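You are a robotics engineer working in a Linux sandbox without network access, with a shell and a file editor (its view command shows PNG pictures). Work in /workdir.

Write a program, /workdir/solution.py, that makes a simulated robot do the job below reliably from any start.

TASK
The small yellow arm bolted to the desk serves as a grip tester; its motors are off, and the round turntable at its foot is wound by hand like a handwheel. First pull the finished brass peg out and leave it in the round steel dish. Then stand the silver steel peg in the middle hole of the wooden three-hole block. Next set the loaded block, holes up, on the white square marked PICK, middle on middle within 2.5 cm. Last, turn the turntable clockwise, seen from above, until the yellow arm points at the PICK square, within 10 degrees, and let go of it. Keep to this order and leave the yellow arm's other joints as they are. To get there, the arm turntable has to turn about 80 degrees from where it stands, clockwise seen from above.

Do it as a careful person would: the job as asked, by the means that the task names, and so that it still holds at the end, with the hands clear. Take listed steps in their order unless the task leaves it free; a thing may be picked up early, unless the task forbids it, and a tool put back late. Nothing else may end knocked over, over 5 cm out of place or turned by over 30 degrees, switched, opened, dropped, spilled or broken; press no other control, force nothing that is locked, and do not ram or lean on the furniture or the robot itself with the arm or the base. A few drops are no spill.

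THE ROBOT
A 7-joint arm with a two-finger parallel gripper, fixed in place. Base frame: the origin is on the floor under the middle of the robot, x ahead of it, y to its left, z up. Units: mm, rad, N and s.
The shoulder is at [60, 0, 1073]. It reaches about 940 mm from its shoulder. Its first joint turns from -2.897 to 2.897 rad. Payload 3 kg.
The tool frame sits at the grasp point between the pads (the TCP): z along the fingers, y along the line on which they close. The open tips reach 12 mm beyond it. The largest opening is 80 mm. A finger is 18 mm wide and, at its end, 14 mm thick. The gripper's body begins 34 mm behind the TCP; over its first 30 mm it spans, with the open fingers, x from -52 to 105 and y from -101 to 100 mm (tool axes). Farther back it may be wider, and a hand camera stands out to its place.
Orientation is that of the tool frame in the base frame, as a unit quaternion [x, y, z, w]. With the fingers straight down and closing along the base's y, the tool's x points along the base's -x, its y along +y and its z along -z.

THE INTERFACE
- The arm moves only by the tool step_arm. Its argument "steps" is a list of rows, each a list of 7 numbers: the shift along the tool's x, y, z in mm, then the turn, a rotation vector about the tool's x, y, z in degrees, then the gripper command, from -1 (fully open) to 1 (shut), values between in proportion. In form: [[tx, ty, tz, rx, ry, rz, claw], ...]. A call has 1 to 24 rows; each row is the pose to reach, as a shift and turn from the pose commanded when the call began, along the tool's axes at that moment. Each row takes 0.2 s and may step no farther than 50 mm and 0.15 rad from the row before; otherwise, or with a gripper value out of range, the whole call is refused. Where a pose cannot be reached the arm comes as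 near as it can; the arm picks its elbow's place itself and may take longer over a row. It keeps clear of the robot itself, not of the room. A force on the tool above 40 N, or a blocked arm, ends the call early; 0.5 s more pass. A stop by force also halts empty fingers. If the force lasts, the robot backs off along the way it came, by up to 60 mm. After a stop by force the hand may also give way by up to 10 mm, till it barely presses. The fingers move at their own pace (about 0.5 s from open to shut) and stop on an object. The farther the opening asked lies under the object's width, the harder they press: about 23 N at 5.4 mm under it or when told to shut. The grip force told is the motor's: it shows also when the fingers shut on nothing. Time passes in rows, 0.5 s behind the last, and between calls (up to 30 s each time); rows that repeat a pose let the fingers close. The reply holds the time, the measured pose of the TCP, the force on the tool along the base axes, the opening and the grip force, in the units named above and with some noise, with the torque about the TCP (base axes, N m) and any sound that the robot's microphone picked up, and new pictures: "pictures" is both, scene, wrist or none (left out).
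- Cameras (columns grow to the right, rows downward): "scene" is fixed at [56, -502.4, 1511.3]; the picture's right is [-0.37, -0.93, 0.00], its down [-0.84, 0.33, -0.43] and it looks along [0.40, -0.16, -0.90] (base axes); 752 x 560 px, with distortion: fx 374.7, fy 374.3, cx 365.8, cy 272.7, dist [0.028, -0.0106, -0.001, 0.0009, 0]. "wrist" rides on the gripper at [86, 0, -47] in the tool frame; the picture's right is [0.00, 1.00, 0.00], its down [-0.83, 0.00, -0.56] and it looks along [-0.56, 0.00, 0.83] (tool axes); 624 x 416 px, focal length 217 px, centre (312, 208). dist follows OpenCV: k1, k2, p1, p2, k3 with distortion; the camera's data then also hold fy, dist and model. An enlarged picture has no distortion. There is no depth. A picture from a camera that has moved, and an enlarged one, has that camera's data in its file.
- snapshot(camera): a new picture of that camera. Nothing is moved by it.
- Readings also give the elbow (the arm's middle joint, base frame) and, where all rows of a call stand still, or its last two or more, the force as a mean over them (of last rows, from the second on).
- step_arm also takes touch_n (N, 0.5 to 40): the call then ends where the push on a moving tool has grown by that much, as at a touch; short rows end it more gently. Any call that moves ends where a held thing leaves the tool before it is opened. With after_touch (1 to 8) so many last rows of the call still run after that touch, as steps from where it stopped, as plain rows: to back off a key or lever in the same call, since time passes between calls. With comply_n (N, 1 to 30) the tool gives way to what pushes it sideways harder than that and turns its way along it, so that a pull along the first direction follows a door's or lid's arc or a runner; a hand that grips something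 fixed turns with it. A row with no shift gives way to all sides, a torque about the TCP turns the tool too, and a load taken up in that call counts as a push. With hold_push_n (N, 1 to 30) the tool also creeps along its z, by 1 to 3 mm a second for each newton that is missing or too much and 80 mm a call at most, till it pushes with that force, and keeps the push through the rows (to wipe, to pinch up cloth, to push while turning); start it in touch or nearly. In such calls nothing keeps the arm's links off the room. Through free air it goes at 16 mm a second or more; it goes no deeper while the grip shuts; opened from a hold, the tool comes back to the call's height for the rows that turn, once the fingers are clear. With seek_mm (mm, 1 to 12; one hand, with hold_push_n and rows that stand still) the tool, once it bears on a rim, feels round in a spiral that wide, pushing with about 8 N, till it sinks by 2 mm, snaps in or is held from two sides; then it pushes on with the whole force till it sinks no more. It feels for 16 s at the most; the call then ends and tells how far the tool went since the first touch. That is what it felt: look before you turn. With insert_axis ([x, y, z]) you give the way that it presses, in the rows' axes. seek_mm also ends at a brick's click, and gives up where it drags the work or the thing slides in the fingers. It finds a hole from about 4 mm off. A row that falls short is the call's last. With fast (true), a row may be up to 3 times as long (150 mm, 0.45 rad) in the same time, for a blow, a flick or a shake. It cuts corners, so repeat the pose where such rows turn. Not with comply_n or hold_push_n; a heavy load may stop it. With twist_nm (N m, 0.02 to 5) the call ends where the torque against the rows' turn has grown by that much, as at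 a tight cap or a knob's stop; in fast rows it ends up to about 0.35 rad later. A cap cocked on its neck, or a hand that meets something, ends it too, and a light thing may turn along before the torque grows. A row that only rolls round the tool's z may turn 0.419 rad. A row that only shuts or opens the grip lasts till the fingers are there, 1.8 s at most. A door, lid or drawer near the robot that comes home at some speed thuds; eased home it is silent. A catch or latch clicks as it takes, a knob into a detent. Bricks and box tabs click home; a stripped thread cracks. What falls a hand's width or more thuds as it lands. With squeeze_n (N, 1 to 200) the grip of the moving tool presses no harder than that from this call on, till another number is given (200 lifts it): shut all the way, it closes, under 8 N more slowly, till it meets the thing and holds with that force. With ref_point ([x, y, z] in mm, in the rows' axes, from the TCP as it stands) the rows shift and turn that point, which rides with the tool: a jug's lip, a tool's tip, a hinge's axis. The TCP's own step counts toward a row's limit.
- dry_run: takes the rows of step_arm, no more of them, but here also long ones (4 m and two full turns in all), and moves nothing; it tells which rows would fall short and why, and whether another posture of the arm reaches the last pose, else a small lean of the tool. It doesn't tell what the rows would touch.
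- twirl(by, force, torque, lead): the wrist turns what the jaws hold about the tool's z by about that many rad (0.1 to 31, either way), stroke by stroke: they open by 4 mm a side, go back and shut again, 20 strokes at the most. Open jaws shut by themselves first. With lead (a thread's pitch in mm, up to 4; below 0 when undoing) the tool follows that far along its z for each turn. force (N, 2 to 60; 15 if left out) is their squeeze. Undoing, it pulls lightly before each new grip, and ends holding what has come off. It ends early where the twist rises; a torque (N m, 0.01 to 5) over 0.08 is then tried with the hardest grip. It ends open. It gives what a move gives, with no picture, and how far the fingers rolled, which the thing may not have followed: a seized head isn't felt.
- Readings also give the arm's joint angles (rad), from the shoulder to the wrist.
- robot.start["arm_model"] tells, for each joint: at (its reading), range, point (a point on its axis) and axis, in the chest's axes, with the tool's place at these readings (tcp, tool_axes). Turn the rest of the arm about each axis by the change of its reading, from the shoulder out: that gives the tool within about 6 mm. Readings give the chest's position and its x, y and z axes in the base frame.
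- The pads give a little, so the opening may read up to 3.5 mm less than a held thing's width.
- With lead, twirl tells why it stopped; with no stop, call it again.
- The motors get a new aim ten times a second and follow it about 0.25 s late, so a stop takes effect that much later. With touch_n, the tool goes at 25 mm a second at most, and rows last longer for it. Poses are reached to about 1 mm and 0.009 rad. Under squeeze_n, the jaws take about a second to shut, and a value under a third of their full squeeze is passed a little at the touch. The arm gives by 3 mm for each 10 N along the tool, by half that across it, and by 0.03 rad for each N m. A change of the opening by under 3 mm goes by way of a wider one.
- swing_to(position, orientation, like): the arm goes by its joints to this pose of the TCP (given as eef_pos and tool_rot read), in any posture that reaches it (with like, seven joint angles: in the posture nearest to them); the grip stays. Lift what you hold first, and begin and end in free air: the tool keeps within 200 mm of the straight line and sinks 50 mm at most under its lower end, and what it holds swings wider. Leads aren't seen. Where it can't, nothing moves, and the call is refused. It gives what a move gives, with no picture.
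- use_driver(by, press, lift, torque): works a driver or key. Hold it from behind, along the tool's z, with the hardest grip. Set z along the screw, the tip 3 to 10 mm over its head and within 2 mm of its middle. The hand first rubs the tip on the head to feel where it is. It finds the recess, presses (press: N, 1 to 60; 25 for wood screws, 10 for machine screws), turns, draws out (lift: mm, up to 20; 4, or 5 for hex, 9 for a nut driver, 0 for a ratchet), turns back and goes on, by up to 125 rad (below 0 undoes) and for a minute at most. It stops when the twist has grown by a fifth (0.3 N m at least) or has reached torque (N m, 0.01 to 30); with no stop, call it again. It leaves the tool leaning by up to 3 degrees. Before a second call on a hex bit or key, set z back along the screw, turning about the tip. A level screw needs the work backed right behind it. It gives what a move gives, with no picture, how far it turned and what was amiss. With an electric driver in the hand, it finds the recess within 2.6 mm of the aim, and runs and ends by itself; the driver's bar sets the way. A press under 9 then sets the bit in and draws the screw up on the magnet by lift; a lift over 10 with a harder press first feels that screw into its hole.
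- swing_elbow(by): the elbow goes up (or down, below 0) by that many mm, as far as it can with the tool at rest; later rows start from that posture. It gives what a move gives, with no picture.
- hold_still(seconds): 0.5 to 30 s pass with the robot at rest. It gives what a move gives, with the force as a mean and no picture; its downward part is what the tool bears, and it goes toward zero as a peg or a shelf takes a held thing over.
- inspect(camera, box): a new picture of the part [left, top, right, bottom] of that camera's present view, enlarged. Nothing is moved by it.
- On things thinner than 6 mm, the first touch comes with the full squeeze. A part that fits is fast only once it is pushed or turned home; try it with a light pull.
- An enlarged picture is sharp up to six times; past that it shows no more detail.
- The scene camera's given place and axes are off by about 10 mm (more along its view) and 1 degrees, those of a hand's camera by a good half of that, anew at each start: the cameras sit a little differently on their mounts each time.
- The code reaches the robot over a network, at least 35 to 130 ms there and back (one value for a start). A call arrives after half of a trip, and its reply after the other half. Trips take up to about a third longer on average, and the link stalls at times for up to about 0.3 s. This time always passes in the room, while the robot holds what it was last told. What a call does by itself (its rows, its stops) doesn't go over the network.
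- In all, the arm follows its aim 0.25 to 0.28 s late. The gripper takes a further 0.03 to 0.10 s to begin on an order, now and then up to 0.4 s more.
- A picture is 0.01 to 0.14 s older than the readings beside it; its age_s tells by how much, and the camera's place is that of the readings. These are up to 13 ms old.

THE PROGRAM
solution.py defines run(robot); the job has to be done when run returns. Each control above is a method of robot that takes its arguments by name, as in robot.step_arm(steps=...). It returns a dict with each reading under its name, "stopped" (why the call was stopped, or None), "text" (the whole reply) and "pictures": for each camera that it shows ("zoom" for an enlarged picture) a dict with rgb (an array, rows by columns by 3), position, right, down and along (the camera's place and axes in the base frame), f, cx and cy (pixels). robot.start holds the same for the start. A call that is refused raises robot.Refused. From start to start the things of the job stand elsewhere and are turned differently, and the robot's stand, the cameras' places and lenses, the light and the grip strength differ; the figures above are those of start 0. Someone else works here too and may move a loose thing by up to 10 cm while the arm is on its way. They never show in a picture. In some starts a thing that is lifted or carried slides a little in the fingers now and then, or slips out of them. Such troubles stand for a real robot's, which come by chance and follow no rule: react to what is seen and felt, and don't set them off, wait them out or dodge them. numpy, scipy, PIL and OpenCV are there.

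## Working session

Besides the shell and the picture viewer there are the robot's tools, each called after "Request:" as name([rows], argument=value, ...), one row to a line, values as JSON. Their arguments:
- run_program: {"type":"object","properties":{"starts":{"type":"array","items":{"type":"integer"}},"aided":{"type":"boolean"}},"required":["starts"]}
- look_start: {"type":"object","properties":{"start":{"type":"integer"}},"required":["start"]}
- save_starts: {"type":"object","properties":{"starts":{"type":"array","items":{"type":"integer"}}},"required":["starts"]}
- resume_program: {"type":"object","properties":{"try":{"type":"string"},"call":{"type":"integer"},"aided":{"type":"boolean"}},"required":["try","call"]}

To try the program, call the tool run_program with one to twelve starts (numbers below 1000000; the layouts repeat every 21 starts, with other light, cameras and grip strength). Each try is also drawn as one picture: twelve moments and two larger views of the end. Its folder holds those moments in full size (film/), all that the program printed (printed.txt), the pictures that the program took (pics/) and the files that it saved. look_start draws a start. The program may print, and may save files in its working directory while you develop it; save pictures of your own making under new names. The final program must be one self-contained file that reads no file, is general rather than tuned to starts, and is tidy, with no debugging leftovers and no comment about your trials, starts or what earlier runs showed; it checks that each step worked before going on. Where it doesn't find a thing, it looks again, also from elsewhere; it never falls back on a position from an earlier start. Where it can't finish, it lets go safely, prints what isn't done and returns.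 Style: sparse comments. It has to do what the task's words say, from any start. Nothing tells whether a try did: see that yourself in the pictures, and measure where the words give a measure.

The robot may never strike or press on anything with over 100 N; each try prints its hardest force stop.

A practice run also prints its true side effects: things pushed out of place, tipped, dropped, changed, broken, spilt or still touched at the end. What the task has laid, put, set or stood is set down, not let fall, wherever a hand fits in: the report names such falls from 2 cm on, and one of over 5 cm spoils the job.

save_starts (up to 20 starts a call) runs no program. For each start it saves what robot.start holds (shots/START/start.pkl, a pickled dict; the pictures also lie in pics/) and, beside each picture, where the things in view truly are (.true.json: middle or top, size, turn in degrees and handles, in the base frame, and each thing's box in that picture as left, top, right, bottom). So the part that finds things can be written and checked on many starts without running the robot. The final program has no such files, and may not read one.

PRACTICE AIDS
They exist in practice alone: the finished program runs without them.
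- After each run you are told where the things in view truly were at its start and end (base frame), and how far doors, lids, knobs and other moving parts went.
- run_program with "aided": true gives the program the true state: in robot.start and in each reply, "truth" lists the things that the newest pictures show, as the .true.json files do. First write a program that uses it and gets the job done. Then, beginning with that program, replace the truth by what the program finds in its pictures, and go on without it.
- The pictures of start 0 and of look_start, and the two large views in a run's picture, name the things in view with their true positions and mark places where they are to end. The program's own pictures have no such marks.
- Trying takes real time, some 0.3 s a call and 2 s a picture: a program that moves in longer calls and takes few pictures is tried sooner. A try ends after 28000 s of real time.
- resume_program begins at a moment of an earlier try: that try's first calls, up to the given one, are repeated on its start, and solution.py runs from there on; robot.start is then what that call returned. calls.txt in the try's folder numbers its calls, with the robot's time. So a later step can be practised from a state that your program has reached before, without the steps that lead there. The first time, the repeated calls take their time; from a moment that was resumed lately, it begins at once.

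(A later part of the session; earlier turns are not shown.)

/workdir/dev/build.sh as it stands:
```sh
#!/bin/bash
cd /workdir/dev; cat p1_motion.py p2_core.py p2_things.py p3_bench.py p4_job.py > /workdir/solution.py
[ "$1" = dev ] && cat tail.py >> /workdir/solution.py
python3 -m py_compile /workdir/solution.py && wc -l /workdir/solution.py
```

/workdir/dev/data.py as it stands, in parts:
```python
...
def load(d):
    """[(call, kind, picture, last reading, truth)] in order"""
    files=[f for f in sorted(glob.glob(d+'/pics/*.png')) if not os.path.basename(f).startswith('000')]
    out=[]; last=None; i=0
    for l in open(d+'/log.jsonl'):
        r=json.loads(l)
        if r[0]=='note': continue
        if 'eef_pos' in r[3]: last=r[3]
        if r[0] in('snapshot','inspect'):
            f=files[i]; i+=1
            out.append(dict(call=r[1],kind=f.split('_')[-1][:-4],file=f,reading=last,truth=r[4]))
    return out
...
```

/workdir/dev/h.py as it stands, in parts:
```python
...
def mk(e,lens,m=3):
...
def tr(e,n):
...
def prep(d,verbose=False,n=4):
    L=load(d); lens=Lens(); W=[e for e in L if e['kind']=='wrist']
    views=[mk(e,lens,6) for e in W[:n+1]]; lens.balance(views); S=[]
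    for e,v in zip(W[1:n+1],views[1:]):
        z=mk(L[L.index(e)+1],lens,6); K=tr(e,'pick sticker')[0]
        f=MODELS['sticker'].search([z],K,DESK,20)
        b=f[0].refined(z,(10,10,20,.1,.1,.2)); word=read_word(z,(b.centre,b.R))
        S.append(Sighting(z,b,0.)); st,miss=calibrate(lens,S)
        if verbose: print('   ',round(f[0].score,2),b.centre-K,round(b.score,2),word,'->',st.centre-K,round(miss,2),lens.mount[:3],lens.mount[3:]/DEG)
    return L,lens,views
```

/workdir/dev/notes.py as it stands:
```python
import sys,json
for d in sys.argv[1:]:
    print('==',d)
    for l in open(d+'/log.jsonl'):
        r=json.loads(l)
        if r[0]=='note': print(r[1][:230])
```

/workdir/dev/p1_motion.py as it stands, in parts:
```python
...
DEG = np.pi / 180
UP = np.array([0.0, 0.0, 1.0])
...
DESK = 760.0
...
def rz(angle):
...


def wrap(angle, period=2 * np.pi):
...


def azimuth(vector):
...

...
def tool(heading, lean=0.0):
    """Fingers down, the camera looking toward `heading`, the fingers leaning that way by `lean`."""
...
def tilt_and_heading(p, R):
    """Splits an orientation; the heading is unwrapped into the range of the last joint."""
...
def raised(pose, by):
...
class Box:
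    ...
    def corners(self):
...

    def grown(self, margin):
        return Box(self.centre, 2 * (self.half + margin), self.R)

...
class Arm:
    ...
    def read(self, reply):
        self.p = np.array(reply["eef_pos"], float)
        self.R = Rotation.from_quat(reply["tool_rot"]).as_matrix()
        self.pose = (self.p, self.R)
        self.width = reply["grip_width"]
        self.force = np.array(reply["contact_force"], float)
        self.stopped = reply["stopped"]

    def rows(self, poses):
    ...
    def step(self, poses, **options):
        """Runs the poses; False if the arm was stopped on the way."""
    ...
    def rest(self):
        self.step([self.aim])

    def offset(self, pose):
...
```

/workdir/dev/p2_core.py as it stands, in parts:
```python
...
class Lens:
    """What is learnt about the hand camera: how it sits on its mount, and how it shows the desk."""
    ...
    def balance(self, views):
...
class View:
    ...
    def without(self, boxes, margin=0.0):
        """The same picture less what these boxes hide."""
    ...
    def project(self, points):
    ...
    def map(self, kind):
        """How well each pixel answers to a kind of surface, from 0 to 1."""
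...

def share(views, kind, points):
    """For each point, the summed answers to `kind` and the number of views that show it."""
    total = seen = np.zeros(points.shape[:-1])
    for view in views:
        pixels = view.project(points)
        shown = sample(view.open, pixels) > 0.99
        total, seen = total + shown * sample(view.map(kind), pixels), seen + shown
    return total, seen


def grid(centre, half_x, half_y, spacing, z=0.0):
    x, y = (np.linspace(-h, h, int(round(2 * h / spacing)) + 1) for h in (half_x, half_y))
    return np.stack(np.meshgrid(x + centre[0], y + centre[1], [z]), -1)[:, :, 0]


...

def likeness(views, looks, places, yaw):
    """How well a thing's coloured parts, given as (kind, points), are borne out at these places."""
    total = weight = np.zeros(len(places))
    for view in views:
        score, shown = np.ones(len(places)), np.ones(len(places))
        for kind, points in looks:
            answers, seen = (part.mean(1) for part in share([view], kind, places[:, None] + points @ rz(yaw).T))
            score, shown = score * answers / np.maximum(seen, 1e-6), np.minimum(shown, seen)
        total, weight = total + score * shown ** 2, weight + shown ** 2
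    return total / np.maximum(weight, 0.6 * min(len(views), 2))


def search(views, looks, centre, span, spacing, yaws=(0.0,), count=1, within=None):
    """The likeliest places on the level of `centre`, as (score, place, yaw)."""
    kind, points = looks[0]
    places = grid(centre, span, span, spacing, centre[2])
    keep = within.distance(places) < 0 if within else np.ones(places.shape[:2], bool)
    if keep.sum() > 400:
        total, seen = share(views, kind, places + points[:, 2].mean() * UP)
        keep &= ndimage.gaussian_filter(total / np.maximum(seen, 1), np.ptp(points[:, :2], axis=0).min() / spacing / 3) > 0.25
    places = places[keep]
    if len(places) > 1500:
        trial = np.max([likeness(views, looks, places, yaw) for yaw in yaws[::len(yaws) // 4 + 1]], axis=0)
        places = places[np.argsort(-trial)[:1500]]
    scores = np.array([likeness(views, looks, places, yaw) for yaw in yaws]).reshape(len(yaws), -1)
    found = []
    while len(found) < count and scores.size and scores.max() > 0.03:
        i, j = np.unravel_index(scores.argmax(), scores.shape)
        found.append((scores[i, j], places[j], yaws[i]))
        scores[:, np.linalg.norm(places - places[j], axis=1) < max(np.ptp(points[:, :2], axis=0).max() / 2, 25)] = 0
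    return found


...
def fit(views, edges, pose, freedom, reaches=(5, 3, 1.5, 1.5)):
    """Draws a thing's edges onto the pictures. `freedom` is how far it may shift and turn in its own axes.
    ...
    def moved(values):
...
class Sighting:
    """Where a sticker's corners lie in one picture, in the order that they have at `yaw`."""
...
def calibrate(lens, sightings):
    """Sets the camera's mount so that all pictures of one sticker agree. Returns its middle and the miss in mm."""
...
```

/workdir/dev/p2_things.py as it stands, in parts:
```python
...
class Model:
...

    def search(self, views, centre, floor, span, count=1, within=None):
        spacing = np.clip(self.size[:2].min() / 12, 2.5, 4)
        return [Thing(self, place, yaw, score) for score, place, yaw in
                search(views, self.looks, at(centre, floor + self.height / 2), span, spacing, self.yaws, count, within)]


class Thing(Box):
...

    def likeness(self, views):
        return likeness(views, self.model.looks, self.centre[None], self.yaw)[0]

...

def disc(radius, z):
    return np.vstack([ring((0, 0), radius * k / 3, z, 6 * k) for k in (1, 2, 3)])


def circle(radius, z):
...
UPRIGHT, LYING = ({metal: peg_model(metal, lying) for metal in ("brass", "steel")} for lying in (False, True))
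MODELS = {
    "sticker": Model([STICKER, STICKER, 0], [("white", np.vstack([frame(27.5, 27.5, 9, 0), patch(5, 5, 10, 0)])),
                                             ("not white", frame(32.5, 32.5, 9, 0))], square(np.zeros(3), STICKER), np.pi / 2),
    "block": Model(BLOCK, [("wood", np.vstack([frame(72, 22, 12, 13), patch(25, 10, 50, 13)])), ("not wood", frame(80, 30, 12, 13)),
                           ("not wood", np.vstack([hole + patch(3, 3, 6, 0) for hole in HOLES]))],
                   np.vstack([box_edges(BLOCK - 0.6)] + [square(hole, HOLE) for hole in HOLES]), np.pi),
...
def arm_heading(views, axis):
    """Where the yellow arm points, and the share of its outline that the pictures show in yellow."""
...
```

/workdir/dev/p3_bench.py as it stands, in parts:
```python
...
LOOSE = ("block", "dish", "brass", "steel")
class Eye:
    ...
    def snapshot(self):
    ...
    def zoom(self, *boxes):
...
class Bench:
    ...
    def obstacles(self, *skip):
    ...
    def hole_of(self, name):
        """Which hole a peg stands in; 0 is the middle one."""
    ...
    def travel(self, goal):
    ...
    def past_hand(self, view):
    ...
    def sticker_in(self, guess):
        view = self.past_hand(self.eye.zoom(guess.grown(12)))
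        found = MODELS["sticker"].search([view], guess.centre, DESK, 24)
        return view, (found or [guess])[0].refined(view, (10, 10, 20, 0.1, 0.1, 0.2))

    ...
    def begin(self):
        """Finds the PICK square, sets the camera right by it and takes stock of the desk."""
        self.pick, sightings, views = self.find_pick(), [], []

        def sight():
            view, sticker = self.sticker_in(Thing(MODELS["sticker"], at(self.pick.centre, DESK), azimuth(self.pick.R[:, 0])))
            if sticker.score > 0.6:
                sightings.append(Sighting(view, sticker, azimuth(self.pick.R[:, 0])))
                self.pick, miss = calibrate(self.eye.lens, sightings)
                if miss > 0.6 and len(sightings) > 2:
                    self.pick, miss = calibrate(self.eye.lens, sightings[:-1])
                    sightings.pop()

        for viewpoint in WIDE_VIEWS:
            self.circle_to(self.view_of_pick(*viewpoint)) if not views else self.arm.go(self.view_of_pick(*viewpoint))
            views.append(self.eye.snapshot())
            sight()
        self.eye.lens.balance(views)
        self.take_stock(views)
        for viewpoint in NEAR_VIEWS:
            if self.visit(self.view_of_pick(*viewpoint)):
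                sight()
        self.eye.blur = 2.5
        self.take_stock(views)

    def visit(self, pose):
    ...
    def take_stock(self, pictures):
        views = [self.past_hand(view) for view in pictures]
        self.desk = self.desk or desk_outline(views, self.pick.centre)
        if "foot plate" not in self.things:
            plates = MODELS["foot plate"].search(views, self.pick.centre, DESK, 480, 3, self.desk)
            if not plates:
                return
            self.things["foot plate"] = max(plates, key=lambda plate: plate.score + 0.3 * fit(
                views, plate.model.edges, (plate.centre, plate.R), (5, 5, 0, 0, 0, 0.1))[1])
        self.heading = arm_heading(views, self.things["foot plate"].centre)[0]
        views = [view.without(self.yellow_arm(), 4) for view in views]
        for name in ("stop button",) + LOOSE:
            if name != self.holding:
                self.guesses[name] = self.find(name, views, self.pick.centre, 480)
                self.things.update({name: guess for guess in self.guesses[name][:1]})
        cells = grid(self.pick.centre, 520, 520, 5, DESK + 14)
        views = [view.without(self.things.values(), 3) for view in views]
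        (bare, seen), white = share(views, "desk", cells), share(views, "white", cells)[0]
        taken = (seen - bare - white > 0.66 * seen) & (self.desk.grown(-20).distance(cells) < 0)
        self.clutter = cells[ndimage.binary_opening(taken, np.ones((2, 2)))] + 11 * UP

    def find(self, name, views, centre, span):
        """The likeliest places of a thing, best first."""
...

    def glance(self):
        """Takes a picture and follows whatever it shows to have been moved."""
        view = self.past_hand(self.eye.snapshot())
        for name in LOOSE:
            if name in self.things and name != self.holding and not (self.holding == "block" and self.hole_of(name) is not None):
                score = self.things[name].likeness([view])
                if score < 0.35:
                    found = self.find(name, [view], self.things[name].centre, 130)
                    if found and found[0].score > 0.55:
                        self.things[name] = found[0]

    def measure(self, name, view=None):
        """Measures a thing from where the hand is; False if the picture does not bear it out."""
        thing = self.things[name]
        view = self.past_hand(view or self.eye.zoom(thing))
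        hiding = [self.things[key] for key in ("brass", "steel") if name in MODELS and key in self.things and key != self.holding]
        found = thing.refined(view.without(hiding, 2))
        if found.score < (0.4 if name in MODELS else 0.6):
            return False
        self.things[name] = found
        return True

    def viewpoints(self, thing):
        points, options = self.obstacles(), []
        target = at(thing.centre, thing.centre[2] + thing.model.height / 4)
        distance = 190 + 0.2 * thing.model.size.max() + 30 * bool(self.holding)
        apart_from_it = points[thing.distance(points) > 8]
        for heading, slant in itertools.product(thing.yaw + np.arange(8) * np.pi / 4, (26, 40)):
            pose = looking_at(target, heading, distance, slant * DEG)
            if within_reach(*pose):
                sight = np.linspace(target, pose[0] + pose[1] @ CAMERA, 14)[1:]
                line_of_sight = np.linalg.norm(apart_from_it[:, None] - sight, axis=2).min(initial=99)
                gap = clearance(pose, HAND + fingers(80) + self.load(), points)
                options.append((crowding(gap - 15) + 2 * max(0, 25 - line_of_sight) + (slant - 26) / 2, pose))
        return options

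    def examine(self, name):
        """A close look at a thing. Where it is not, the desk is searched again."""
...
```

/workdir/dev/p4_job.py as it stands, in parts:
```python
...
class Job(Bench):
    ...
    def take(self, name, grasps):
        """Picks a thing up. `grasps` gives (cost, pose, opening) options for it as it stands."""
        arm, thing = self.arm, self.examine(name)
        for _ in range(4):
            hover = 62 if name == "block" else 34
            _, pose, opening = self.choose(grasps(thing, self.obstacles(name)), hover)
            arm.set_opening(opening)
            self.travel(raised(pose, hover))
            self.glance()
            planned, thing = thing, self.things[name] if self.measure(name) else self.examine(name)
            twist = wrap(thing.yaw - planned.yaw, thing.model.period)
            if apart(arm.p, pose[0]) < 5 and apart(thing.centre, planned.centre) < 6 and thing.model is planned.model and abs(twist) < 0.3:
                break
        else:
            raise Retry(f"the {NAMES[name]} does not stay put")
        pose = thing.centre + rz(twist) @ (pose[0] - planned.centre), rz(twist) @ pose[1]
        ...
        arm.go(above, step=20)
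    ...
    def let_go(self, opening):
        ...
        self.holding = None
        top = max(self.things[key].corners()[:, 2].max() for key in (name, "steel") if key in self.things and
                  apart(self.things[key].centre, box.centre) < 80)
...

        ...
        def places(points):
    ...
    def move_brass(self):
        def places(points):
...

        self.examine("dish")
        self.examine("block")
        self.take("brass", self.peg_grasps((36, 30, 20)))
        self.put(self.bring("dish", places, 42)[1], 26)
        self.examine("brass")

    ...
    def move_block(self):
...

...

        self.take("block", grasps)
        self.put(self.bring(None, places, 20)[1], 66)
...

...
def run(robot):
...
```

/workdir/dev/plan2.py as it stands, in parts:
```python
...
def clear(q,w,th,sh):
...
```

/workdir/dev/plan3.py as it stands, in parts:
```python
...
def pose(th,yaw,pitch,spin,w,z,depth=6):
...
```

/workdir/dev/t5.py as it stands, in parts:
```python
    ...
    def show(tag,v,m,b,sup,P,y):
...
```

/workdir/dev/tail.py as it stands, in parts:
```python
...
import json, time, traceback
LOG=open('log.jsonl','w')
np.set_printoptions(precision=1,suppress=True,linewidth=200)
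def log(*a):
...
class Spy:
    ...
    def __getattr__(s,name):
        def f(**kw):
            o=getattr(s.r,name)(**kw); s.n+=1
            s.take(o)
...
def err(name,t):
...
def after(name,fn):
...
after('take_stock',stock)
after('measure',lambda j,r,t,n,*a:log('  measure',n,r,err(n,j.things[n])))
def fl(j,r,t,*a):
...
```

Request:
run_program(starts=[1], aided=true)

```text
start 1: the program ran to its end; ended at 1842 s after 1545 calls; force stops 0; side effects: none; picture: runs/010_start1/film.png
truly, at the start (base frame, mm): brass peg middle [487.0, 298.0, 796.0], turned -90.0 degrees; steel parts dish middle [758.0, 325.0, 777.0], turned -90.0 degrees; steel peg middle [540.0, 310.0, 790.0], turned -90.0 degrees; peg hole b top [487.0, 248.0, 766.0], turned -90.0 degrees; peg block middle [487.0, 248.0, 773.0], turned -90.0 degrees; pick sticker top [670.0, 80.0, 760.0], turned -90.0 degrees; arm turntable middle [900.0, 80.0, 852.0], turned to 80.0 degrees (shut 0.0, open 90.0); emergency stop knob middle [640.0, 330.0, 836.0], slid to 0.0 (shut 0.0, open 7.0)
truly, at the end (base frame, mm): brass peg middle [487.0, 298.0, 796.0], turned -90.0 degrees; steel parts dish middle [758.0, 325.0, 777.0], turned -90.0 degrees; steel peg middle [540.0, 310.0, 790.0], turned -90.0 degrees; peg hole b top [487.0, 248.0, 766.0], turned -90.0 degrees; peg block middle [487.0, 248.0, 773.0], turned -90.0 degrees; pick sticker top [670.0, 80.0, 760.0], turned -90.0 degrees; arm turntable middle [900.0, 80.0, 852.0], turned to 80.0 degrees (shut 0.0, open 90.0); emergency stop knob middle [640.0, 330.0, 836.0], slid to 0.0 (shut 0.0, open 7.0); test cube middle [555.0, -20.0, 772.0], turned -99.0 degrees; bench scale tare button middle [864.0, 260.0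, 779.0], slid to -0.0 (shut 0.0, open 2.0); test cube middle [563.0, -92.0, 772.0], turned -85.0 degrees
truly, parts that move: arm turntable turns from 0 (shut) to 90 (open) degrees: 80 at the start, 80 to 80 on the way, 80 at the end; emergency stop knob slides from 0 (shut) to 7 (open) mm: 0 at the start, 0 to 0 on the way, 0 at the end; forearm link turns from 0 (shut) to 120 (open) degrees: 55 at the start, 55 to 55 on the way, 55 at the end; upper arm link turns from 0 (shut) to 85 (open) degrees: 35 at the start, 35 to 35 on the way, 35 at the end; left gripper jaw slides from 0 (shut) to 21 (open) mm: 0 at the start, 0 to 0 on the way, 0 at the end; arm wrist link turns from 0 (shut) to 90 (open) degrees: 90 at the start, 90 to 90 on the way, 90 at the end; bench scale tare button slides from 0 (shut) to 2 (open) mm: -0 at the start, -0 to -0 on the way, -0 at the end; right gripper jaw slides from 0 (shut) to 21 (open) mm: 0 at the start, 0 to 0 on the way, 0 at the end
Looking again: the brass peg does not stay put.
Looking again: the brass peg does not stay put.
Looking again: the brass peg does not stay put.
Looking again: the brass peg does not stay put.
Looking again: the brass peg does not stay put.
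Looking again: the brass peg does not stay put.
Looking again: the brass peg does not stay put.
Looking again: the brass peg does not stay put.
Looking again: the brass peg does not stay put.
Looking again: the brass peg does not stay put.
Looking again: the brass peg does not stay put.
Looking again: the brass peg does not stay put.
Looking again: the brass peg does not stay put.
Looking again: the brass peg does not stay put.
Looking again: the brass peg does not stay put.
Looking again: the brass peg does not stay put.
Looking again: the brass peg does not stay put.
Looking again: the brass peg does not stay put.
Looking again: the brass peg does not stay put.
Looking again: the brass peg does not stay put.
Stopped: too many attempts.
Not done: the brass peg is not in the dish; the steel peg is not in the middle hole; the block is not on the PICK square; the yellow arm does not point at the PICK square.
```

```bash
cd /workdir; python3 dev/notes.py runs/010_start1 | head -60; ls runs/010_start1/pics | head -70 | grep png | tr '\n' ' '
```

```text
== runs/010_start1
[21] stock 12.9s clutter 2277 theta 83.5 80.0 pick [-0.4  0.   0. ] mount [-0.7 -3.  -2.7]
[21]      foot plate  err [-6.4  0. ] yaw 0.0 sc 0.26 []
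[21]      stop button  err [ 1.6 -2. ] yaw 0.0 sc 0.90 [0.9]
[21]      block  err [2.6 0. ] yaw 1.3 sc 0.79 [0.79]
[21]      dish  err [-0.4 -5. ] yaw 0.0 sc 0.83 [0.83, 0.45]
[21]      brass  err [ 1.4 -0.   0. ] yaw 1.3 sc 0.67 [0.67, 0.43, 0.35, 0.32]
[21]      steel  err [ 2.1 -2.5  0. ] yaw 15.0 sc 0.74 [0.74, 0.58, 0.57, 0.55]
[33] stock 11.5s clutter 2282 theta 84.49 80.0 pick [-0.1 -0.   0. ] mount [-3.3 -4.5 -4.5]
[33]      foot plate  err [-6.4  0. ] yaw 0.0 sc 0.26 []
[33]      stop button  err [-2.1 -2. ] yaw 0.0 sc 0.88 [0.88, 0.36]
[33]      block  err [-1.1 -0. ] yaw 1.3 sc 0.80 [0.8]
[33]      dish  err [-0.1 -1. ] yaw 0.0 sc 0.84 [0.84, 0.46]
[33]      brass  err [-2.3 -0.1  0. ] yaw 1.3 sc 0.70 [0.7, 0.42, 0.4, 0.35]
[33]      steel  err [-0.1 -2.5  0. ] yaw 15.0 sc 0.78 [0.78, 0.57, 0.56, 0.54]
[33] >> move_brass
[39]   measure dish True  err [-0.7 -1.1] yaw -0.0 sc 0.69
[45]   measure block True  err [-0.5  0.2] yaw 0.5 sc 0.91
[51]   measure brass True  err [-0.   0.3  0. ] yaw 1.2 sc 1.00
[52]   choose 1.3s cost 0 of 18 [487.  298.3 816. ] head 1 tilt 36 32
[57]   measure brass True  err [  39.5 -102.6   -6. ] yaw -12.6 sc 0.61
[58]   choose 1.7s cost 5 of 18 [526.5 195.4 810. ] head 167 tilt 36 32
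[64]   measure brass True  err [ 85.4 -95.3  -6. ] yaw -31.6 sc 0.64
[65]   choose 1.6s cost 0 of 18 [572.4 202.7 810. ] head 148 tilt 36 32
[70]   measure brass True  err [154.6 -73.3  -6. ] yaw 18.1 sc 0.78
[71]   choose 1.8s cost 0 of 24 [641.6 224.7 810. ] head 108 tilt 36 32
[76]   measure brass False lying err [ 14.5 -14.8  -3. ] yaw 47.0 sc 0.78
[82]   measure brass True  err [ 0.3 -0.3  0. ] yaw 0.0 sc 1.00
[82] !! move_brass Retry('the brass peg does not stay put')
[82] >> free_hand
[84] >> survey
[97] stock 10.7s clutter 2064 theta 82.49 80.0 pick [-0.1 -0.   0. ] mount [-3.3 -4.5 -4.5]
[97]      foot plate  err [-6.4  0. ] yaw 0.0 sc 0.26 []
[97]      stop button  err [-2.1 -2. ] yaw 0.0 sc 0.95 [0.95, 0.51]
[97]      block  err [-1.1 -0. ] yaw 1.3 sc 0.80 [0.8]
[97]      dish  err [-0.1 -1. ] yaw 0.0 sc 0.88 [0.88, 0.48]
[97]      brass  err [-2.3 -0.1  0. ] yaw 1.3 sc 0.81 [0.81, 0.48, 0.45, 0.44]
[97]      steel  err [-0.1 -2.5  0. ] yaw 0.0 sc 0.76 [0.76, 0.57, 0.52, 0.5]
[97] >> move_brass
[103]   measure dish True  err [-0.3 -1.6] yaw 0.0 sc 0.75
[109]   measure block True  err [-0.4  0. ] yaw 0.3 sc 0.97
[115]   measure brass True  err [ 0.4 -0.3  0. ] yaw -0.6 sc 0.76
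[116]   choose 1.7s cost 0 of 18 [487.4 297.7 816. ] head -1 tilt 36 32
[122]   measure brass True  err [56.6  5.7 -6. ] yaw -0.1 sc 0.72
[123]   choose 2.2s cost 0 of 18 [543.6 303.7 810. ] head -0 tilt 36 32
[128]   measure brass True  err [49.9  5.6 -6. ] yaw 5.3 sc 0.78
[129]   choose 1.6s cost 45 of 18 [536.9 303.6 810. ] head 95 tilt 36 32
[134]   measure brass False lying err [-62.6 118.1 -29. ] yaw 30.9 sc 0.77
[135]   choose 1.0s cost 45 of 13 [421.9 406.3 893.3] head 76 tilt 8
[140]   measure brass True  err [-0.1  0.4  0. ] yaw -0.6 sc 1.00
[141]   choose 1.5s cost 0 of 18 [486.9 298.4 816. ] head -1 tilt 36 32
[146]   measure brass False  err [ 34.9 -97.1  -6. ] yaw -30.0 sc 0.69
[152]   measure brass True  err [-0.5 -1.   0. ] yaw -1.8 sc 0.95
[152] !! move_brass Retry('the brass peg does not stay put')
[152] >> free_hand
[154] >> survey
[167] stock 10.1s clutter 1996 theta 85.49 80.0 pick [-0.1 -0.   0. ] mount [-3.3 -4.5 -4.5]
[167]      foot plate  err [-6.4  0. ] yaw 0.0 sc 0.26 []
[167]      stop button  err [-2.1 -2. ] yaw 0.0 sc 0.89 [0.89, 0.44]
[167]      block  err [-1.1 -0. ] yaw 1.3 sc 0.82 [0.82]
000_scene.png 000_wrist.png 003_wrist.png 006_zoom.png 009_wrist.png 011_zoom.png 015_wrist.png 017_zoom.png 022_wrist.png 024_zoom.png 030_zoom.png 034_zoom.png 039_zoom.png 044_wrist.png 046_zoom.png 051_wrist.png 053_zoom.png 058_wrist.png 060_zoom.png 065_wrist.png 067_zoom.png 073_wrist.png 075_zoom.png 080_wrist.png 082_zoom.png 087_wrist.png 089_zoom.png 094_wrist.png 096_zoom.png 1000_zoom.png 1005_wrist.png 1007_zoom.png 1012_wrist.png 1014_zoom.png 1018_wrist.png Traceback (most recent call last):
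  File "/workdir/dev/notes.py", line 6, in <module>
    if r[0]=='note': print(r[1][:230])
                     ~~~~~^^^^^^^^^^^^
BrokenPipeError: [Errno 32] Broken pipe
```

```bash
cd /workdir; python3 dev/sheet.py /tmp/a.png 3 520 runs/010_start1/pics/{009_wrist,015_wrist,022_wrist,044_wrist,046_zoom,058_wrist,060_zoom,065_wrist,067_zoom}.png; head -30 runs/010_start1/calls.txt; du -sh runs/010_start1
```

```text
1 2.2 s swing_to
2 3.0 s step_arm
3 3.1 s snapshot
4 5.2 s step_arm
5 5.2 s inspect
6 8.1 s step_arm
7 8.9 s step_arm
8 9.0 s snapshot
9 9.8 s step_arm
10 9.9 s inspect
11 12.9 s step_arm
12 13.8 s step_arm
13 13.9 s snapshot
14 14.7 s step_arm
15 14.8 s inspect
16 19.6 s step_arm
17 20.8 s step_arm
18 21.6 s step_arm
19 21.7 s snapshot
20 22.6 s step_arm
21 22.6 s inspect
22 36.1 s dry_run
23 40.7 s step_arm
24 41.5 s step_arm
25 41.6 s inspect
26 42.0 s dry_run
27 45.5 s step_arm
28 46.2 s step_arm
29 46.4 s inspect
30 46.8 s dry_run
146M	runs/010_start1
```

View /tmp/a.png

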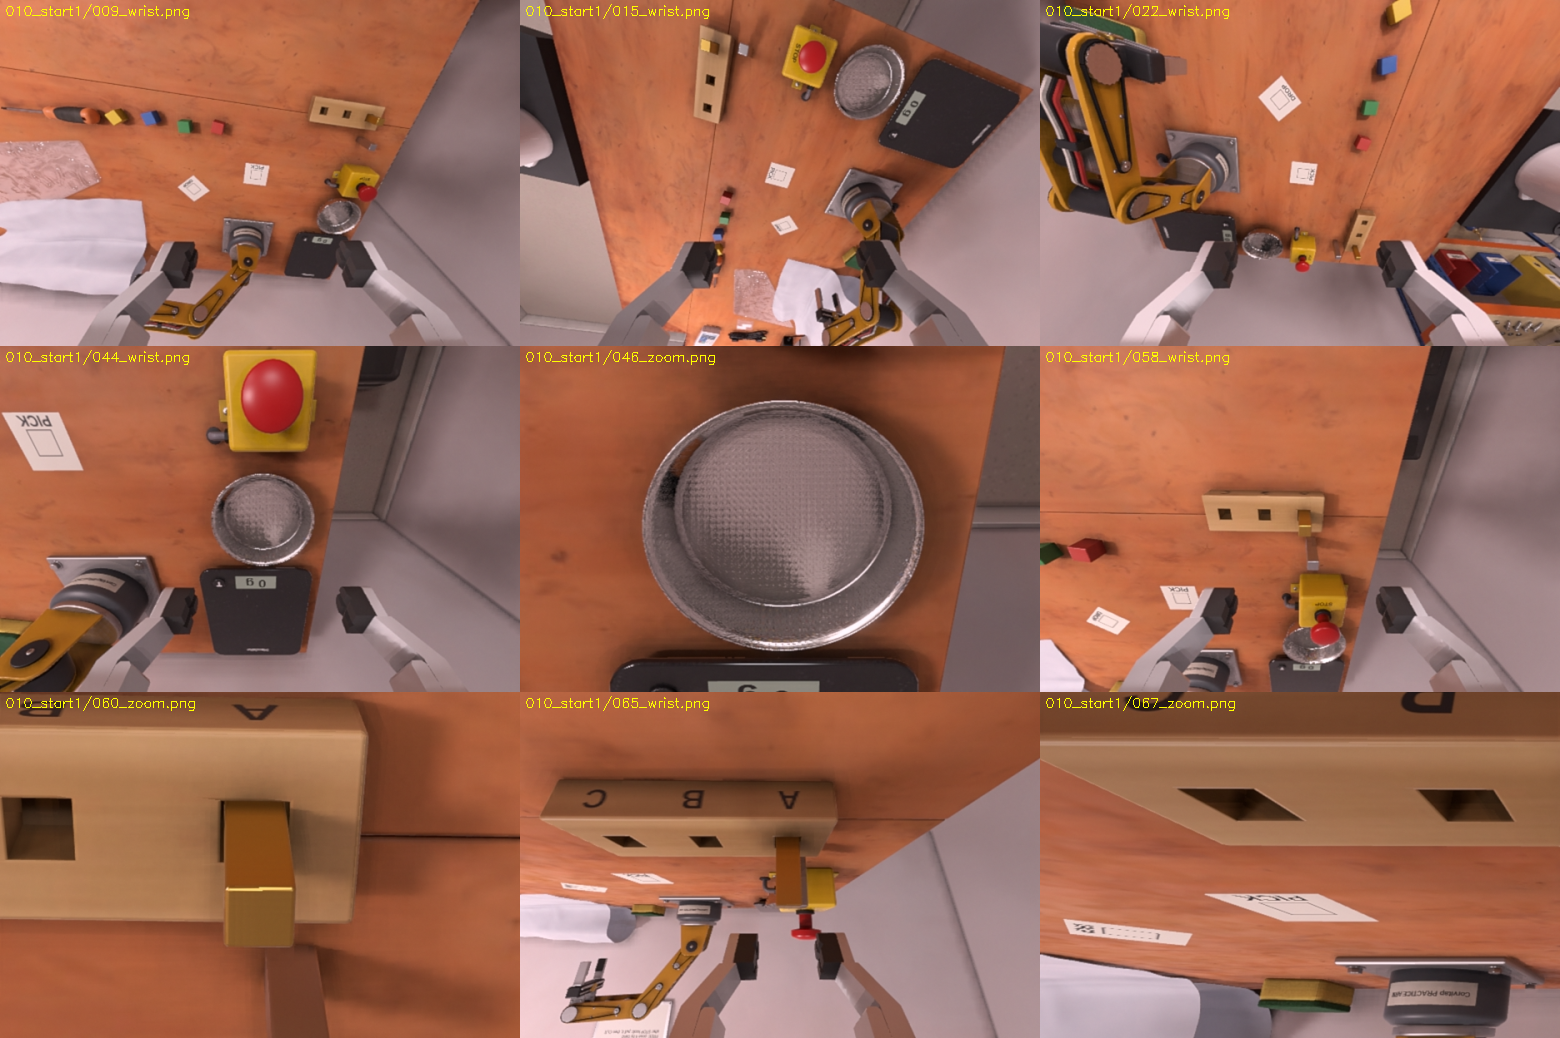

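```bash
cd /workdir; sed -i "s|files=\[f for f in sorted(glob.glob(d+'/pics/\*.png'))|files=[f for f in sorted(glob.glob(d+'/pics/*.png'),key=lambda f:int(os.path.basename(f).split('_')[0]))|" dev/data.py
python3 - <<'E'
s=open('/workdir/dev/p2_core.py').read()
a=s.index("def likeness("); b=s.index("def search(")
s=s[:a]+'''def likeness(views, looks, places, yaw):
    """How well a thing's coloured parts, given as (kind, points), are borne out at these places, and how well they show."""
    total = weight = np.zeros(len(places))
    for view in views:
        sight = view.position - places - looks[0][1].mean(0)
        score, shown = 1.0, np.clip(5 * sight[:, 2] / np.linalg.norm(sight, axis=1) - 1.4, 0, 1)
        for kind, points in looks:
            answers, seen = (part.mean(1) for part in share([view], kind, places[:, None] + points @ rz(yaw).T))
            score, shown = score * answers / np.maximum(seen, 1e-6), np.minimum(shown, seen)
        total, weight = total + score * shown ** 2, weight + shown ** 2
    return total / np.maximum(weight, 0.6 * min(len(views), 2)), weight


'''+s[b:]
s=s.replace("trial = np.max([likeness(views, looks, places, yaw) for","trial = np.max([likeness(views, looks, places, yaw)[0] for")
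s=s.replace("scores = np.array([likeness(views, looks, places, yaw) for","scores = np.array([likeness(views, looks, places, yaw)[0] for")
open('/workdir/dev/p2_core.py','w').write(s)
s=open('/workdir/dev/p2_things.py').read()
a=s.index("    def likeness("); b=s.index("def disc(")
s=s[:a]+'''    def belied(self, view):
        """Whether the picture shows the thing's place, and not its colours there."""
        score, shown = likeness([view], self.model.looks, self.centre[None], self.yaw)
        return shown[0] > 0.6 and score[0] < 0.3

    def refined(self, views, freedom=(8, 8, 0, 0, 0, 0.2), reaches=(2.5, 2, 1.2)):
        """From a rough place to an exact one. The score tells how well the edges are borne out."""
        model, best = self.model, Thing(self.model, self.centre, self.yaw, 0.0)
        yaws = self.yaw + np.arange(-3, 4) * model.yaws[1] / 2 if model.period else model.yaws
        twists = (0, -0.2, 0.2) if model in UPRIGHT.values() else (0,)
        starts = [(place, yaw + twist) for score, place, yaw in search(views, model.looks, self.centre, 8, 1, yaws)
                  for twist in twists if score > 0.15]
        freedom = np.abs(np.reshape(freedom, (2, 3)) @ model.attitude).ravel()
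        for place, yaw in starts + [(self.centre, self.yaw)]:
            (p, R), support = fit(views, model.edges, (place, rz(yaw) @ model.attitude), freedom, reaches)
            if support > best.score + 0.02:
                best = Thing(model, p, azimuth(R @ model.attitude[0]), support)
                best.R = R
        return best


'''+s[b:]
open('/workdir/dev/p2_things.py','w').write(s)
E
sed -i 's/refined(z,/refined([z],/' dev/h.py
cat > dev/t12.py <<'E'
import os; os.environ['PARTS']='p1_motion p2_core p2_things p3_bench p4_job'
exec(open('dev/h.py').read())
L=load('runs/010_start1'); lens=Lens(); W=[e for e in L if e['kind']=='wrist']
views=[mk(e,lens,None) for e in W[1:4]]; lens.balance(views); S=[]
for e in [e for e in L if e['kind']=='zoom'][1:7]:
    z=mk(e,lens,6); K=tr(e,'pick sticker')[0]; b=MODELS['sticker'].search([z],K,DESK,20)[0].refined([z],(10,10,20,.1,.1,.2)); S.append(Sighting(z,b,0.)); st,miss=calibrate(lens,S)
print(st.centre,miss)
class A: width=80; claw=-1
j=Job.__new__(Job); j.arm=A(); j.things={}; j.guesses={}; j.holding=None; j.pick=st; j.desk=None; j.eye=A(); j.eye.blur=2.5
import cProfile,pstats
cProfile.run('j.take_stock(views)','/tmp/p'); pstats.Stats('/tmp/p').sort_stats('cumtime').print_stats(14)
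P=j.things['foot plate']; print('plate',P.centre,[ (round(x.score,2),x.centre) for x in MODELS['foot plate'].search([j.past_hand(v) for v in views],st.centre,DESK,480,3,j.desk)])
for r in ((6,4,2.5,2),(10,6,3,2)):
    q=P.refined([j.past_hand(v) for v in views],reaches=r); print(q.centre,q.score,q.yaw/DEG)
for c in ([900,80],[903,80],[900,83]): print(c,wrap(arm_heading([j.past_hand(v) for v in views],c)[0]-np.pi)/DEG)
rng=np.random.default_rng(0)
for e in L[10:40]:
    if e['kind']!='zoom': continue
    v=mk(e,lens,2.5); out=[]
    for n,key in (('brass peg','brass'),('steel peg','steel')):
        c,y=tr(e,n); px=v.project(c)
        if not (0<px[0]<v.open.shape[1] and 0<px[1]<v.open.shape[0]): continue
        t=Thing(UPRIGHT[key],c+[1,-1,0],y+.05).refined([v]); out.append('%s %s %.2f %d'%(key,(t.centre-c)[:2],t.score,t.belied(v)))
        ph=[Thing(UPRIGHT[key],c+rz(a)@[30,0,0],y).refined([v]) for a in range(6)]; out.append(' '.join('%.2f%s'%(p.score,'b' if p.belied(v) else '') for p in ph))
    print(e['file'][-12:],*out,sep=' | ')
im=np.zeros((600,600,3),np.uint8)
for p in j.obstacles(): cv2.circle(im,(int(300-(p[1]-st.centre[1])*.55),int(300-(p[0]-st.centre[0])*.55)),1,(int(min(255,(p[2]-760)*3)),200,255 if p[2]==785 else 0),-1)
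cv2.imwrite('/tmp/a.png',im)
E
python3 dev/t12.py 2>&1 | cut -c1-200
```

```text
[670.05  79.99 760.  ] 0.11244460289424263
Mon Dec 21 20:55:57 2026    /tmp/p

         337688 function calls (337033 primitive calls) in 13.610 seconds

   Ordered by: cumulative time
   List reduced from 319 to 14 due to restriction <14>

   ncalls  tottime  percall  cumtime  percall filename:lineno(function)
        1    0.000    0.000   13.610   13.610 {built-in method builtins.exec}
        1    0.000    0.000   13.610   13.610 <string>:1(<module>)
        1    0.001    0.001   13.610   13.610 <string>:202(take_stock)
       19    0.001    0.000   12.197    0.642 <string>:14(search)
       19    0.029    0.002   12.195    0.642 <string>:137(search)
      277    2.353    0.008   11.552    0.042 <string>:124(likeness)
        5    0.000    0.000   10.446    2.089 <string>:223(find)
     1951    0.410    0.000    9.272    0.005 <string>:100(share)
     5217    5.923    0.001    6.330    0.001 <string>:69(project)
     4038    0.089    0.000    2.409    0.001 <string>:93(sample)
     4038    1.258    0.000    1.258    0.000 {remap}
   478/33    0.001    0.000    1.206    0.037 {built-in method builtins.max}
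        3    0.000    0.000    0.746    0.249 <string>:209(<lambda>)
        3    0.001    0.000    0.746    0.249 <string>:220(fit)


plate [898.05  79.99 764.  ] [(np.float64(0.22), array([898.05,  79.99, 764.  ])), (np.float64(0.19), array([870.05,  79.99, 764.  ])), (np.float64(0.16), array([930.05,  79.99, 764.  ]))]
[899.04  80.57 764.  ] 0.6397058963775635 0.38664198584413817
[899.05  80.57 764.  ] 0.6323529481887817 0.38909606437035205
[900, 80] 82.00000000000004
[903, 80] 81.50000000000001
[900, 83] 82.5
039_zoom.png
046_zoom.png
053_zoom.png | brass [-0.21 -0.14] 0.90 0 | 0.29b 0.21b 0.38 0.64b 0.40 0.11b | steel [-0.55 -0.07] 0.91 0 | 0.00 0.00 0.06 0.20b 0.22b 0.00
060_zoom.png | brass [0.19 0.37] 1.00 0 | 0.19b 0.32b 0.54b 0.34b 0.24b 0.15b | steel [ 1. -1.] 0.00 0 | 0.00 0.00 0.00 0.16 0.18 0.00
067_zoom.png
075_zoom.png | brass [-7.25  6.38] 0.80 0 | 0.70 0.53 0.40 0.67 0.46 0.60 | steel [-0.35  0.89] 0.71 0 | 0.00 0.02 0.39 0.47 0.28 0.63
082_zoom.png | brass [-10.42   8.52] 1.00 0 | 0.50 0.60 0.69 0.70 0.35 0.58 | steel [-0.35 -0.  ] 0.76 0 | 0.00 0.00 0.38 0.77 0.57 0.55
089_zoom.png | brass [-6.97  6.1 ] 1.00 0 | 0.67 0.67 0.67 0.13 0.00 0.50
096_zoom.png | brass [ 0.48 -0.27] 1.00 0 | 0.21b 0.14 0.06 0.10b 0.24b 0.50b | steel [ 0.11 -0.16] 1.00 0 | 0.00 0.00 0.18 0.40b 0.45b 0.00
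120_zoom.png
127_zoom.png | brass [-0.35 -0.1 ] 0.90 0 | 0.51b 0.16b 0.22 0.16 0.13b 0.35b | steel [-0.31  0.01] 0.84 0 | 0.12 0.15 0.39b 0.61b 0.50b 0.39b
133_zoom.png | brass [ 0.4  -0.31] 0.81 0 | 0.51b 0.25b 0.15b 0.11b 0.06b 0.25b | steel [ 0.03 -0.15] 1.00 0 | 0.00 0.00 0.08 0.36b 0.32b 0.00
141_zoom.png | brass [-1.   -0.32] 0.89 0 | 0.85 0.58 0.33 0.52 0.63 0.19 | steel [4.9  0.37] 0.60 0 | 0.23 0.34 0.30 0.75 0.35 0.50
148_zoom.png | brass [-0.04  0.53] 0.93 0 | 0.53 0.30 0.27 0.85 0.00 0.53 | steel [-1.93 -0.52] 0.57 0 | 0.28 0.33 0.25 0.65 0.62 0.68
```

View /tmp/a.png

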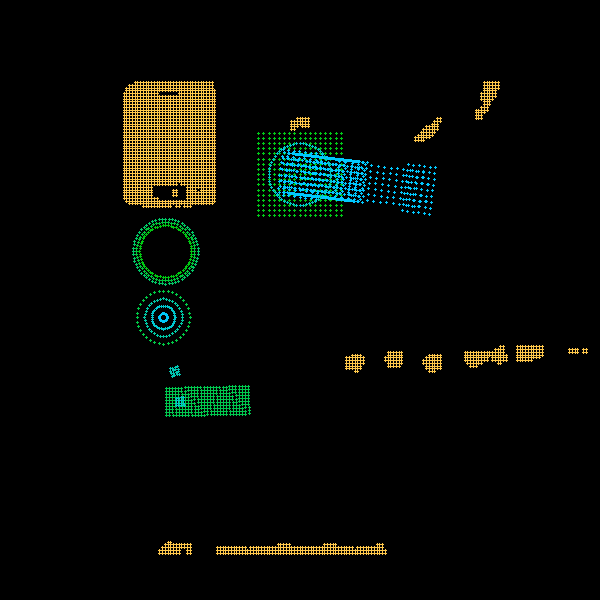

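```bash
cd /workdir/dev; rm -rf ../runs/010_start1/pics/1[0-9][0-9][0-9]_* ; python3 - <<'E'
s=open('p2_core.py').read()
a=s.index("def share("); b=s.index("def grid(")
s=s[:a]+'''def answers(view, kind, places, offsets):
    """For each place and each offset from it, the answer to `kind` and whether the picture shows that point."""
    position, axes = view.place()
    places, offsets = np.float32((places - position) @ axes.T), np.float32(offsets @ axes.T)
    x, y, z = (places[:, None, k] + offsets[:, k] for k in range(3))
    scale = np.float32(view.f) / np.maximum(z, 1)
    pixels = [(v * scale + np.float32(middle)).clip(-9, 9999) for v, middle in zip((x, y), view.middle)]
    shown = cv2.remap(view.open, *pixels, cv2.INTER_LINEAR) > 0.99
    return shown * cv2.remap(view.map(kind), *pixels, cv2.INTER_LINEAR), shown


def share(views, kind, cells):
    """For each cell of a grid, the summed answers to `kind` and the number of views that show it."""
    return np.sum([answers(view, kind, cells[:, 0], cells[0] - cells[0, 0]) for view in views], axis=0)


'''+s[b:]
s=s.replace('''            answers, seen = (part.mean(1) for part in share([view], kind, places[:, None] + points @ rz(yaw).T))
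            score, shown = score * answers / np.maximum(seen, 1e-6), np.minimum(shown, seen)''','''            fits, seen = (part.mean(1) for part in answers(view, kind, places, points @ rz(yaw).T))
            score, shown = score * fits / np.maximum(seen, 1e-6), np.minimum(shown, seen)''')
s=s.replace('''    places = places[keep]
    if len(places) > 1500:''','''    places = places[keep][::keep.sum() // 30000 + 1]
    if not len(places):
        return []
    if len(places) > 1000:''').replace("np.argsort(-trial)[:1500]","np.argsort(-trial)[:1000]")
s=s.replace('''for yaw in yaws]).reshape(len(yaws), -1)''','''for yaw in yaws])''').replace("and scores.size and scores.max()","and scores.max()")
open('p2_core.py','w').write(s)

s=open('p2_things.py').read()
s=s.replace('''    def belied(self, view):
        """Whether the picture shows the thing's place, and not its colours there."""
        score, shown = likeness([view], self.model.looks, self.centre[None], self.yaw)
        return shown[0] > 0.6 and score[0] < 0.3
''','''    def likeness(self, view):
        return [value[0] for value in likeness([view], self.model.looks, self.centre[None], self.yaw)]
''')
open('p2_things.py','w').write(s)

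s=open('p1_motion.py').read()
s=s.replace('''        self.stopped = reply["stopped"]
''','''        self.stopped, self.resting = reply["stopped"], False
''')
s=s.replace('''        self.step([self.aim])
''','''        self.resting = self.resting or self.step([self.aim])
''')
open('p1_motion.py','w').write(s)

s=open('p3_bench.py').read()
s=s.replace(".refined(view, (10, 10",".refined([view], (10, 10")
s=s.replace('''            self.things["foot plate"] = max(plates, key=lambda plate: plate.score + 0.3 * fit(
                views, plate.model.edges, (plate.centre, plate.R), (5, 5, 0, 0, 0, 0.1))[1])
        self.heading = arm_heading(views, self.things["foot plate"].centre)[0]
''','''            self.things["foot plate"] = max((plate.refined(views, reaches=(6, 4, 2.5)) for plate in plates), key=lambda p: p.score)
        self.heading = arm_heading(views, self.things["foot plate"].centre)[0]
''')
s=s.replace('''        self.eye.blur = 2.5
        self.take_stock(views)''','''        self.eye.blur = 2.5
        self.things.clear()
        self.take_stock(views)''')
a=s.index("    def glance("); b=s.index("    def viewpoints(")
s=s[:a]+'''    def glance(self):
        """Takes a picture and follows whatever it shows to have been moved."""
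        view = self.past_hand(self.eye.snapshot())
        for name in LOOSE:
            thing = self.things.get(name)
            if thing is None or name == self.holding or (self.holding == "block" and self.hole_of(name) is not None):
                continue
            taller = [other for other in self.things.values() if other is not thing and other.top() > thing.top() - 2]
            score, shown = thing.likeness(view.without(taller, 2))
            if score < 0.3 and (shown > 0.6 or name in MODELS):
                found = self.find(name, [view], thing.centre, 130)
                if found and found[0].score > (0.55 if name in MODELS else 0.68):
                    self.things[name] = found[0]

    def measure(self, name, view=None):
        """Measures a thing from where the hand is; False if the picture does not bear it out."""
        thing = self.things[name]
        pegs = [self.things[key] for key in ("brass", "steel") if name in MODELS and key in self.things and key != self.holding]
        view = self.past_hand(view or self.eye.zoom(thing)).without(pegs, 2)
        found = thing.refined([view])
        score, shown = found.likeness(view)
        if name in MODELS:
            sure = found.score > 0.45
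        else:
            sure = found.score > 0.55 and found.score + score > 1.1
        if sure:
            self.things[name] = found
        return sure

'''+s[b:]
open('p3_bench.py','w').write(s)

s=open('p1_motion.py').read()
s=s.replace('''    def grown(self, margin):''','''    def top(self):
        return self.corners()[:, 2].max()

    def grown(self, margin):''')
open('p1_motion.py','w').write(s)

s=open('p4_job.py').read()
s=s.replace('''        arm, thing = self.arm, self.examine(name)
''','''        arm, thing = self.arm, self.things[name]
''').replace('"""Picks a thing up. `grasps`','"""Picks up a thing that has just been examined. `grasps`')
s=s.replace('''            self.travel(raised(pose, hover))
            self.glance()
            planned, thing''','''            self.travel((pose[0] + hover * UP, tool(tilt_and_heading(*pose)[1])))
            self.glance()
            planned, thing''')
s=s.replace('''        self.examine("dish")
        self.examine("block")
        self.take("brass"''','''        if "dish" not in self.things:
            self.examine("dish")
        self.examine("brass")
        self.take("brass"''')
s=s.replace('''        self.examine("block")
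        if self.examine("steel")''','''        if "block" not in self.things:
            self.examine("block")
        if self.examine("steel")''')
s=s.replace('''        self.take("block", grasps)''','''        self.examine("block")
        self.take("block", grasps)''')
s=s.replace('''        self.examine("block")
        self.examine("steel")
''','''        self.examine("block")
        if not self.measure("steel"):
            self.examine("steel")
''')
s=s.replace("self.things[key].corners()[:, 2].max()","self.things[key].top()")
open('p4_job.py','w').write(s)
s=open('tail.py').read()
s=s.replace("o=getattr(s.r,name)(**kw); s.n+=1","if s.n>LIMIT: raise RuntimeError('dev call limit')\n            o=getattr(s.r,name)(**kw); s.n+=1").replace("LOG=open","LIMIT=400\nLOG=open")
s=s.replace("after('measure',lambda j,r,t,n,*a:log('  measure',n,r,err(n,j.things[n])))","""_ref=Thing.refined; _lik=Thing.likeness; LAST={}
def ref(s,*a,**k): LAST['t']=r=_ref(s,*a,**k); return r
def lik(s,*a): LAST['l']=r=_lik(s,*a); return r
Thing.refined=ref; Thing.likeness=lik
after('measure',lambda j,r,t,n,*a:log('  measure',n,r,err(n,LAST['t']),'col %.2f shown %.2f'%tuple(LAST['l'])))
_gl=Job.glance
def gl(j):
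    old=dict(j.things); _gl(j)
    for n in old:
        if j.things[n] is not old[n]: log('  GLANCE moved',n,old[n].centre,'->',j.things[n].centre,err(n,j.things[n]))
Job.glance=gl""")
open('tail.py','w').write(s)
E
cd ..; sed -i 's/t.belied(v)/0/; s/.b. if p.belied(v) else ../"\/%.1f"%p.likeness(v)[0]/' dev/t12.py; sed -i 's/for e in L\[10:40\]/for e in L[10:20]/' dev/t12.py;  sed -i "s/f=files\[i\]; i+=1/if i>=len(files): break\n            f=files[i]; i+=1/" dev/data.py; python3 dev/t12.py 2>&1 | cut -c1-200 | grep -v '^$' | head -32; dev/build.sh dev
```

```text
[670.05  79.99 760.  ] 0.11244460289424263
Mon Dec 21 20:57:29 2026    /tmp/p
         283651 function calls (282747 primitive calls) in 4.016 seconds
   Ordered by: cumulative time
   List reduced from 325 to 14 due to restriction <14>
   ncalls  tottime  percall  cumtime  percall filename:lineno(function)
        1    0.000    0.000    4.016    4.016 {built-in method builtins.exec}
        1    0.000    0.000    4.016    4.016 <string>:1(<module>)
        1    0.001    0.001    4.016    4.016 <string>:203(take_stock)
       22    0.025    0.001    2.718    0.124 <string>:143(search)
       19    0.000    0.000    2.556    0.135 <string>:14(search)
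      227    0.119    0.001    2.291    0.010 <string>:130(likeness)
     1809    0.376    0.000    2.098    0.001 <string>:100(answers)
        5    0.000    0.000    2.028    0.406 <string>:223(find)
   641/33    0.001    0.000    1.324    0.040 {built-in method builtins.max}
        4    0.000    0.000    0.998    0.250 <string>:210(<genexpr>)
        3    0.000    0.000    0.998    0.333 <string>:28(refined)
     3726    0.883    0.000    0.883    0.000 {remap}
        6    0.001    0.000    0.833    0.139 <string>:228(fit)
plate [899.24  80.57 764.  ] [(np.float64(0.22), array([898.05,  79.99, 764.  ])), (np.float64(0.19), array([870.05,  79.99, 764.  ])), (np.float64(0.16), array([930.05,  79.99, 764.  ]))]
[899.04  80.56 764.  ] 0.6397058963775635 0.3854952334326438
[899.04  80.57 764.  ] 0.6323529481887817 0.38922585729986786
[900, 80] 82.00000000000004
[903, 80] 81.50000000000001
[900, 83] 82.5
039_zoom.png
046_zoom.png
053_zoom.png | brass [-0.21 -0.14] 0.90 0 | 0.29/0.0 0.21/0.0 0.38/0.0 0.64/0.1 0.40/0.4 0.11/0.0 | steel [-0.55 -0.07] 0.91 0 | 0.00/0.0 0.00/0.0 0.06/0.0 0.20/0.0 0.22/0.0 0.00/0.0
060_zoom.png | brass [0.19 0.37] 1.00 0 | 0.19/0.0 0.32/0.0 0.54/0.0 0.34/0.0 0.24/0.1 0.15/0.0 | steel [ 1. -1.] 0.00 0 | 0.00/0.0 0.00/0.0 0.00/0.0 0.16/0.0 0.18/0.0 0.00/0.0
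067_zoom.png
1430 /workdir/solution.py
```

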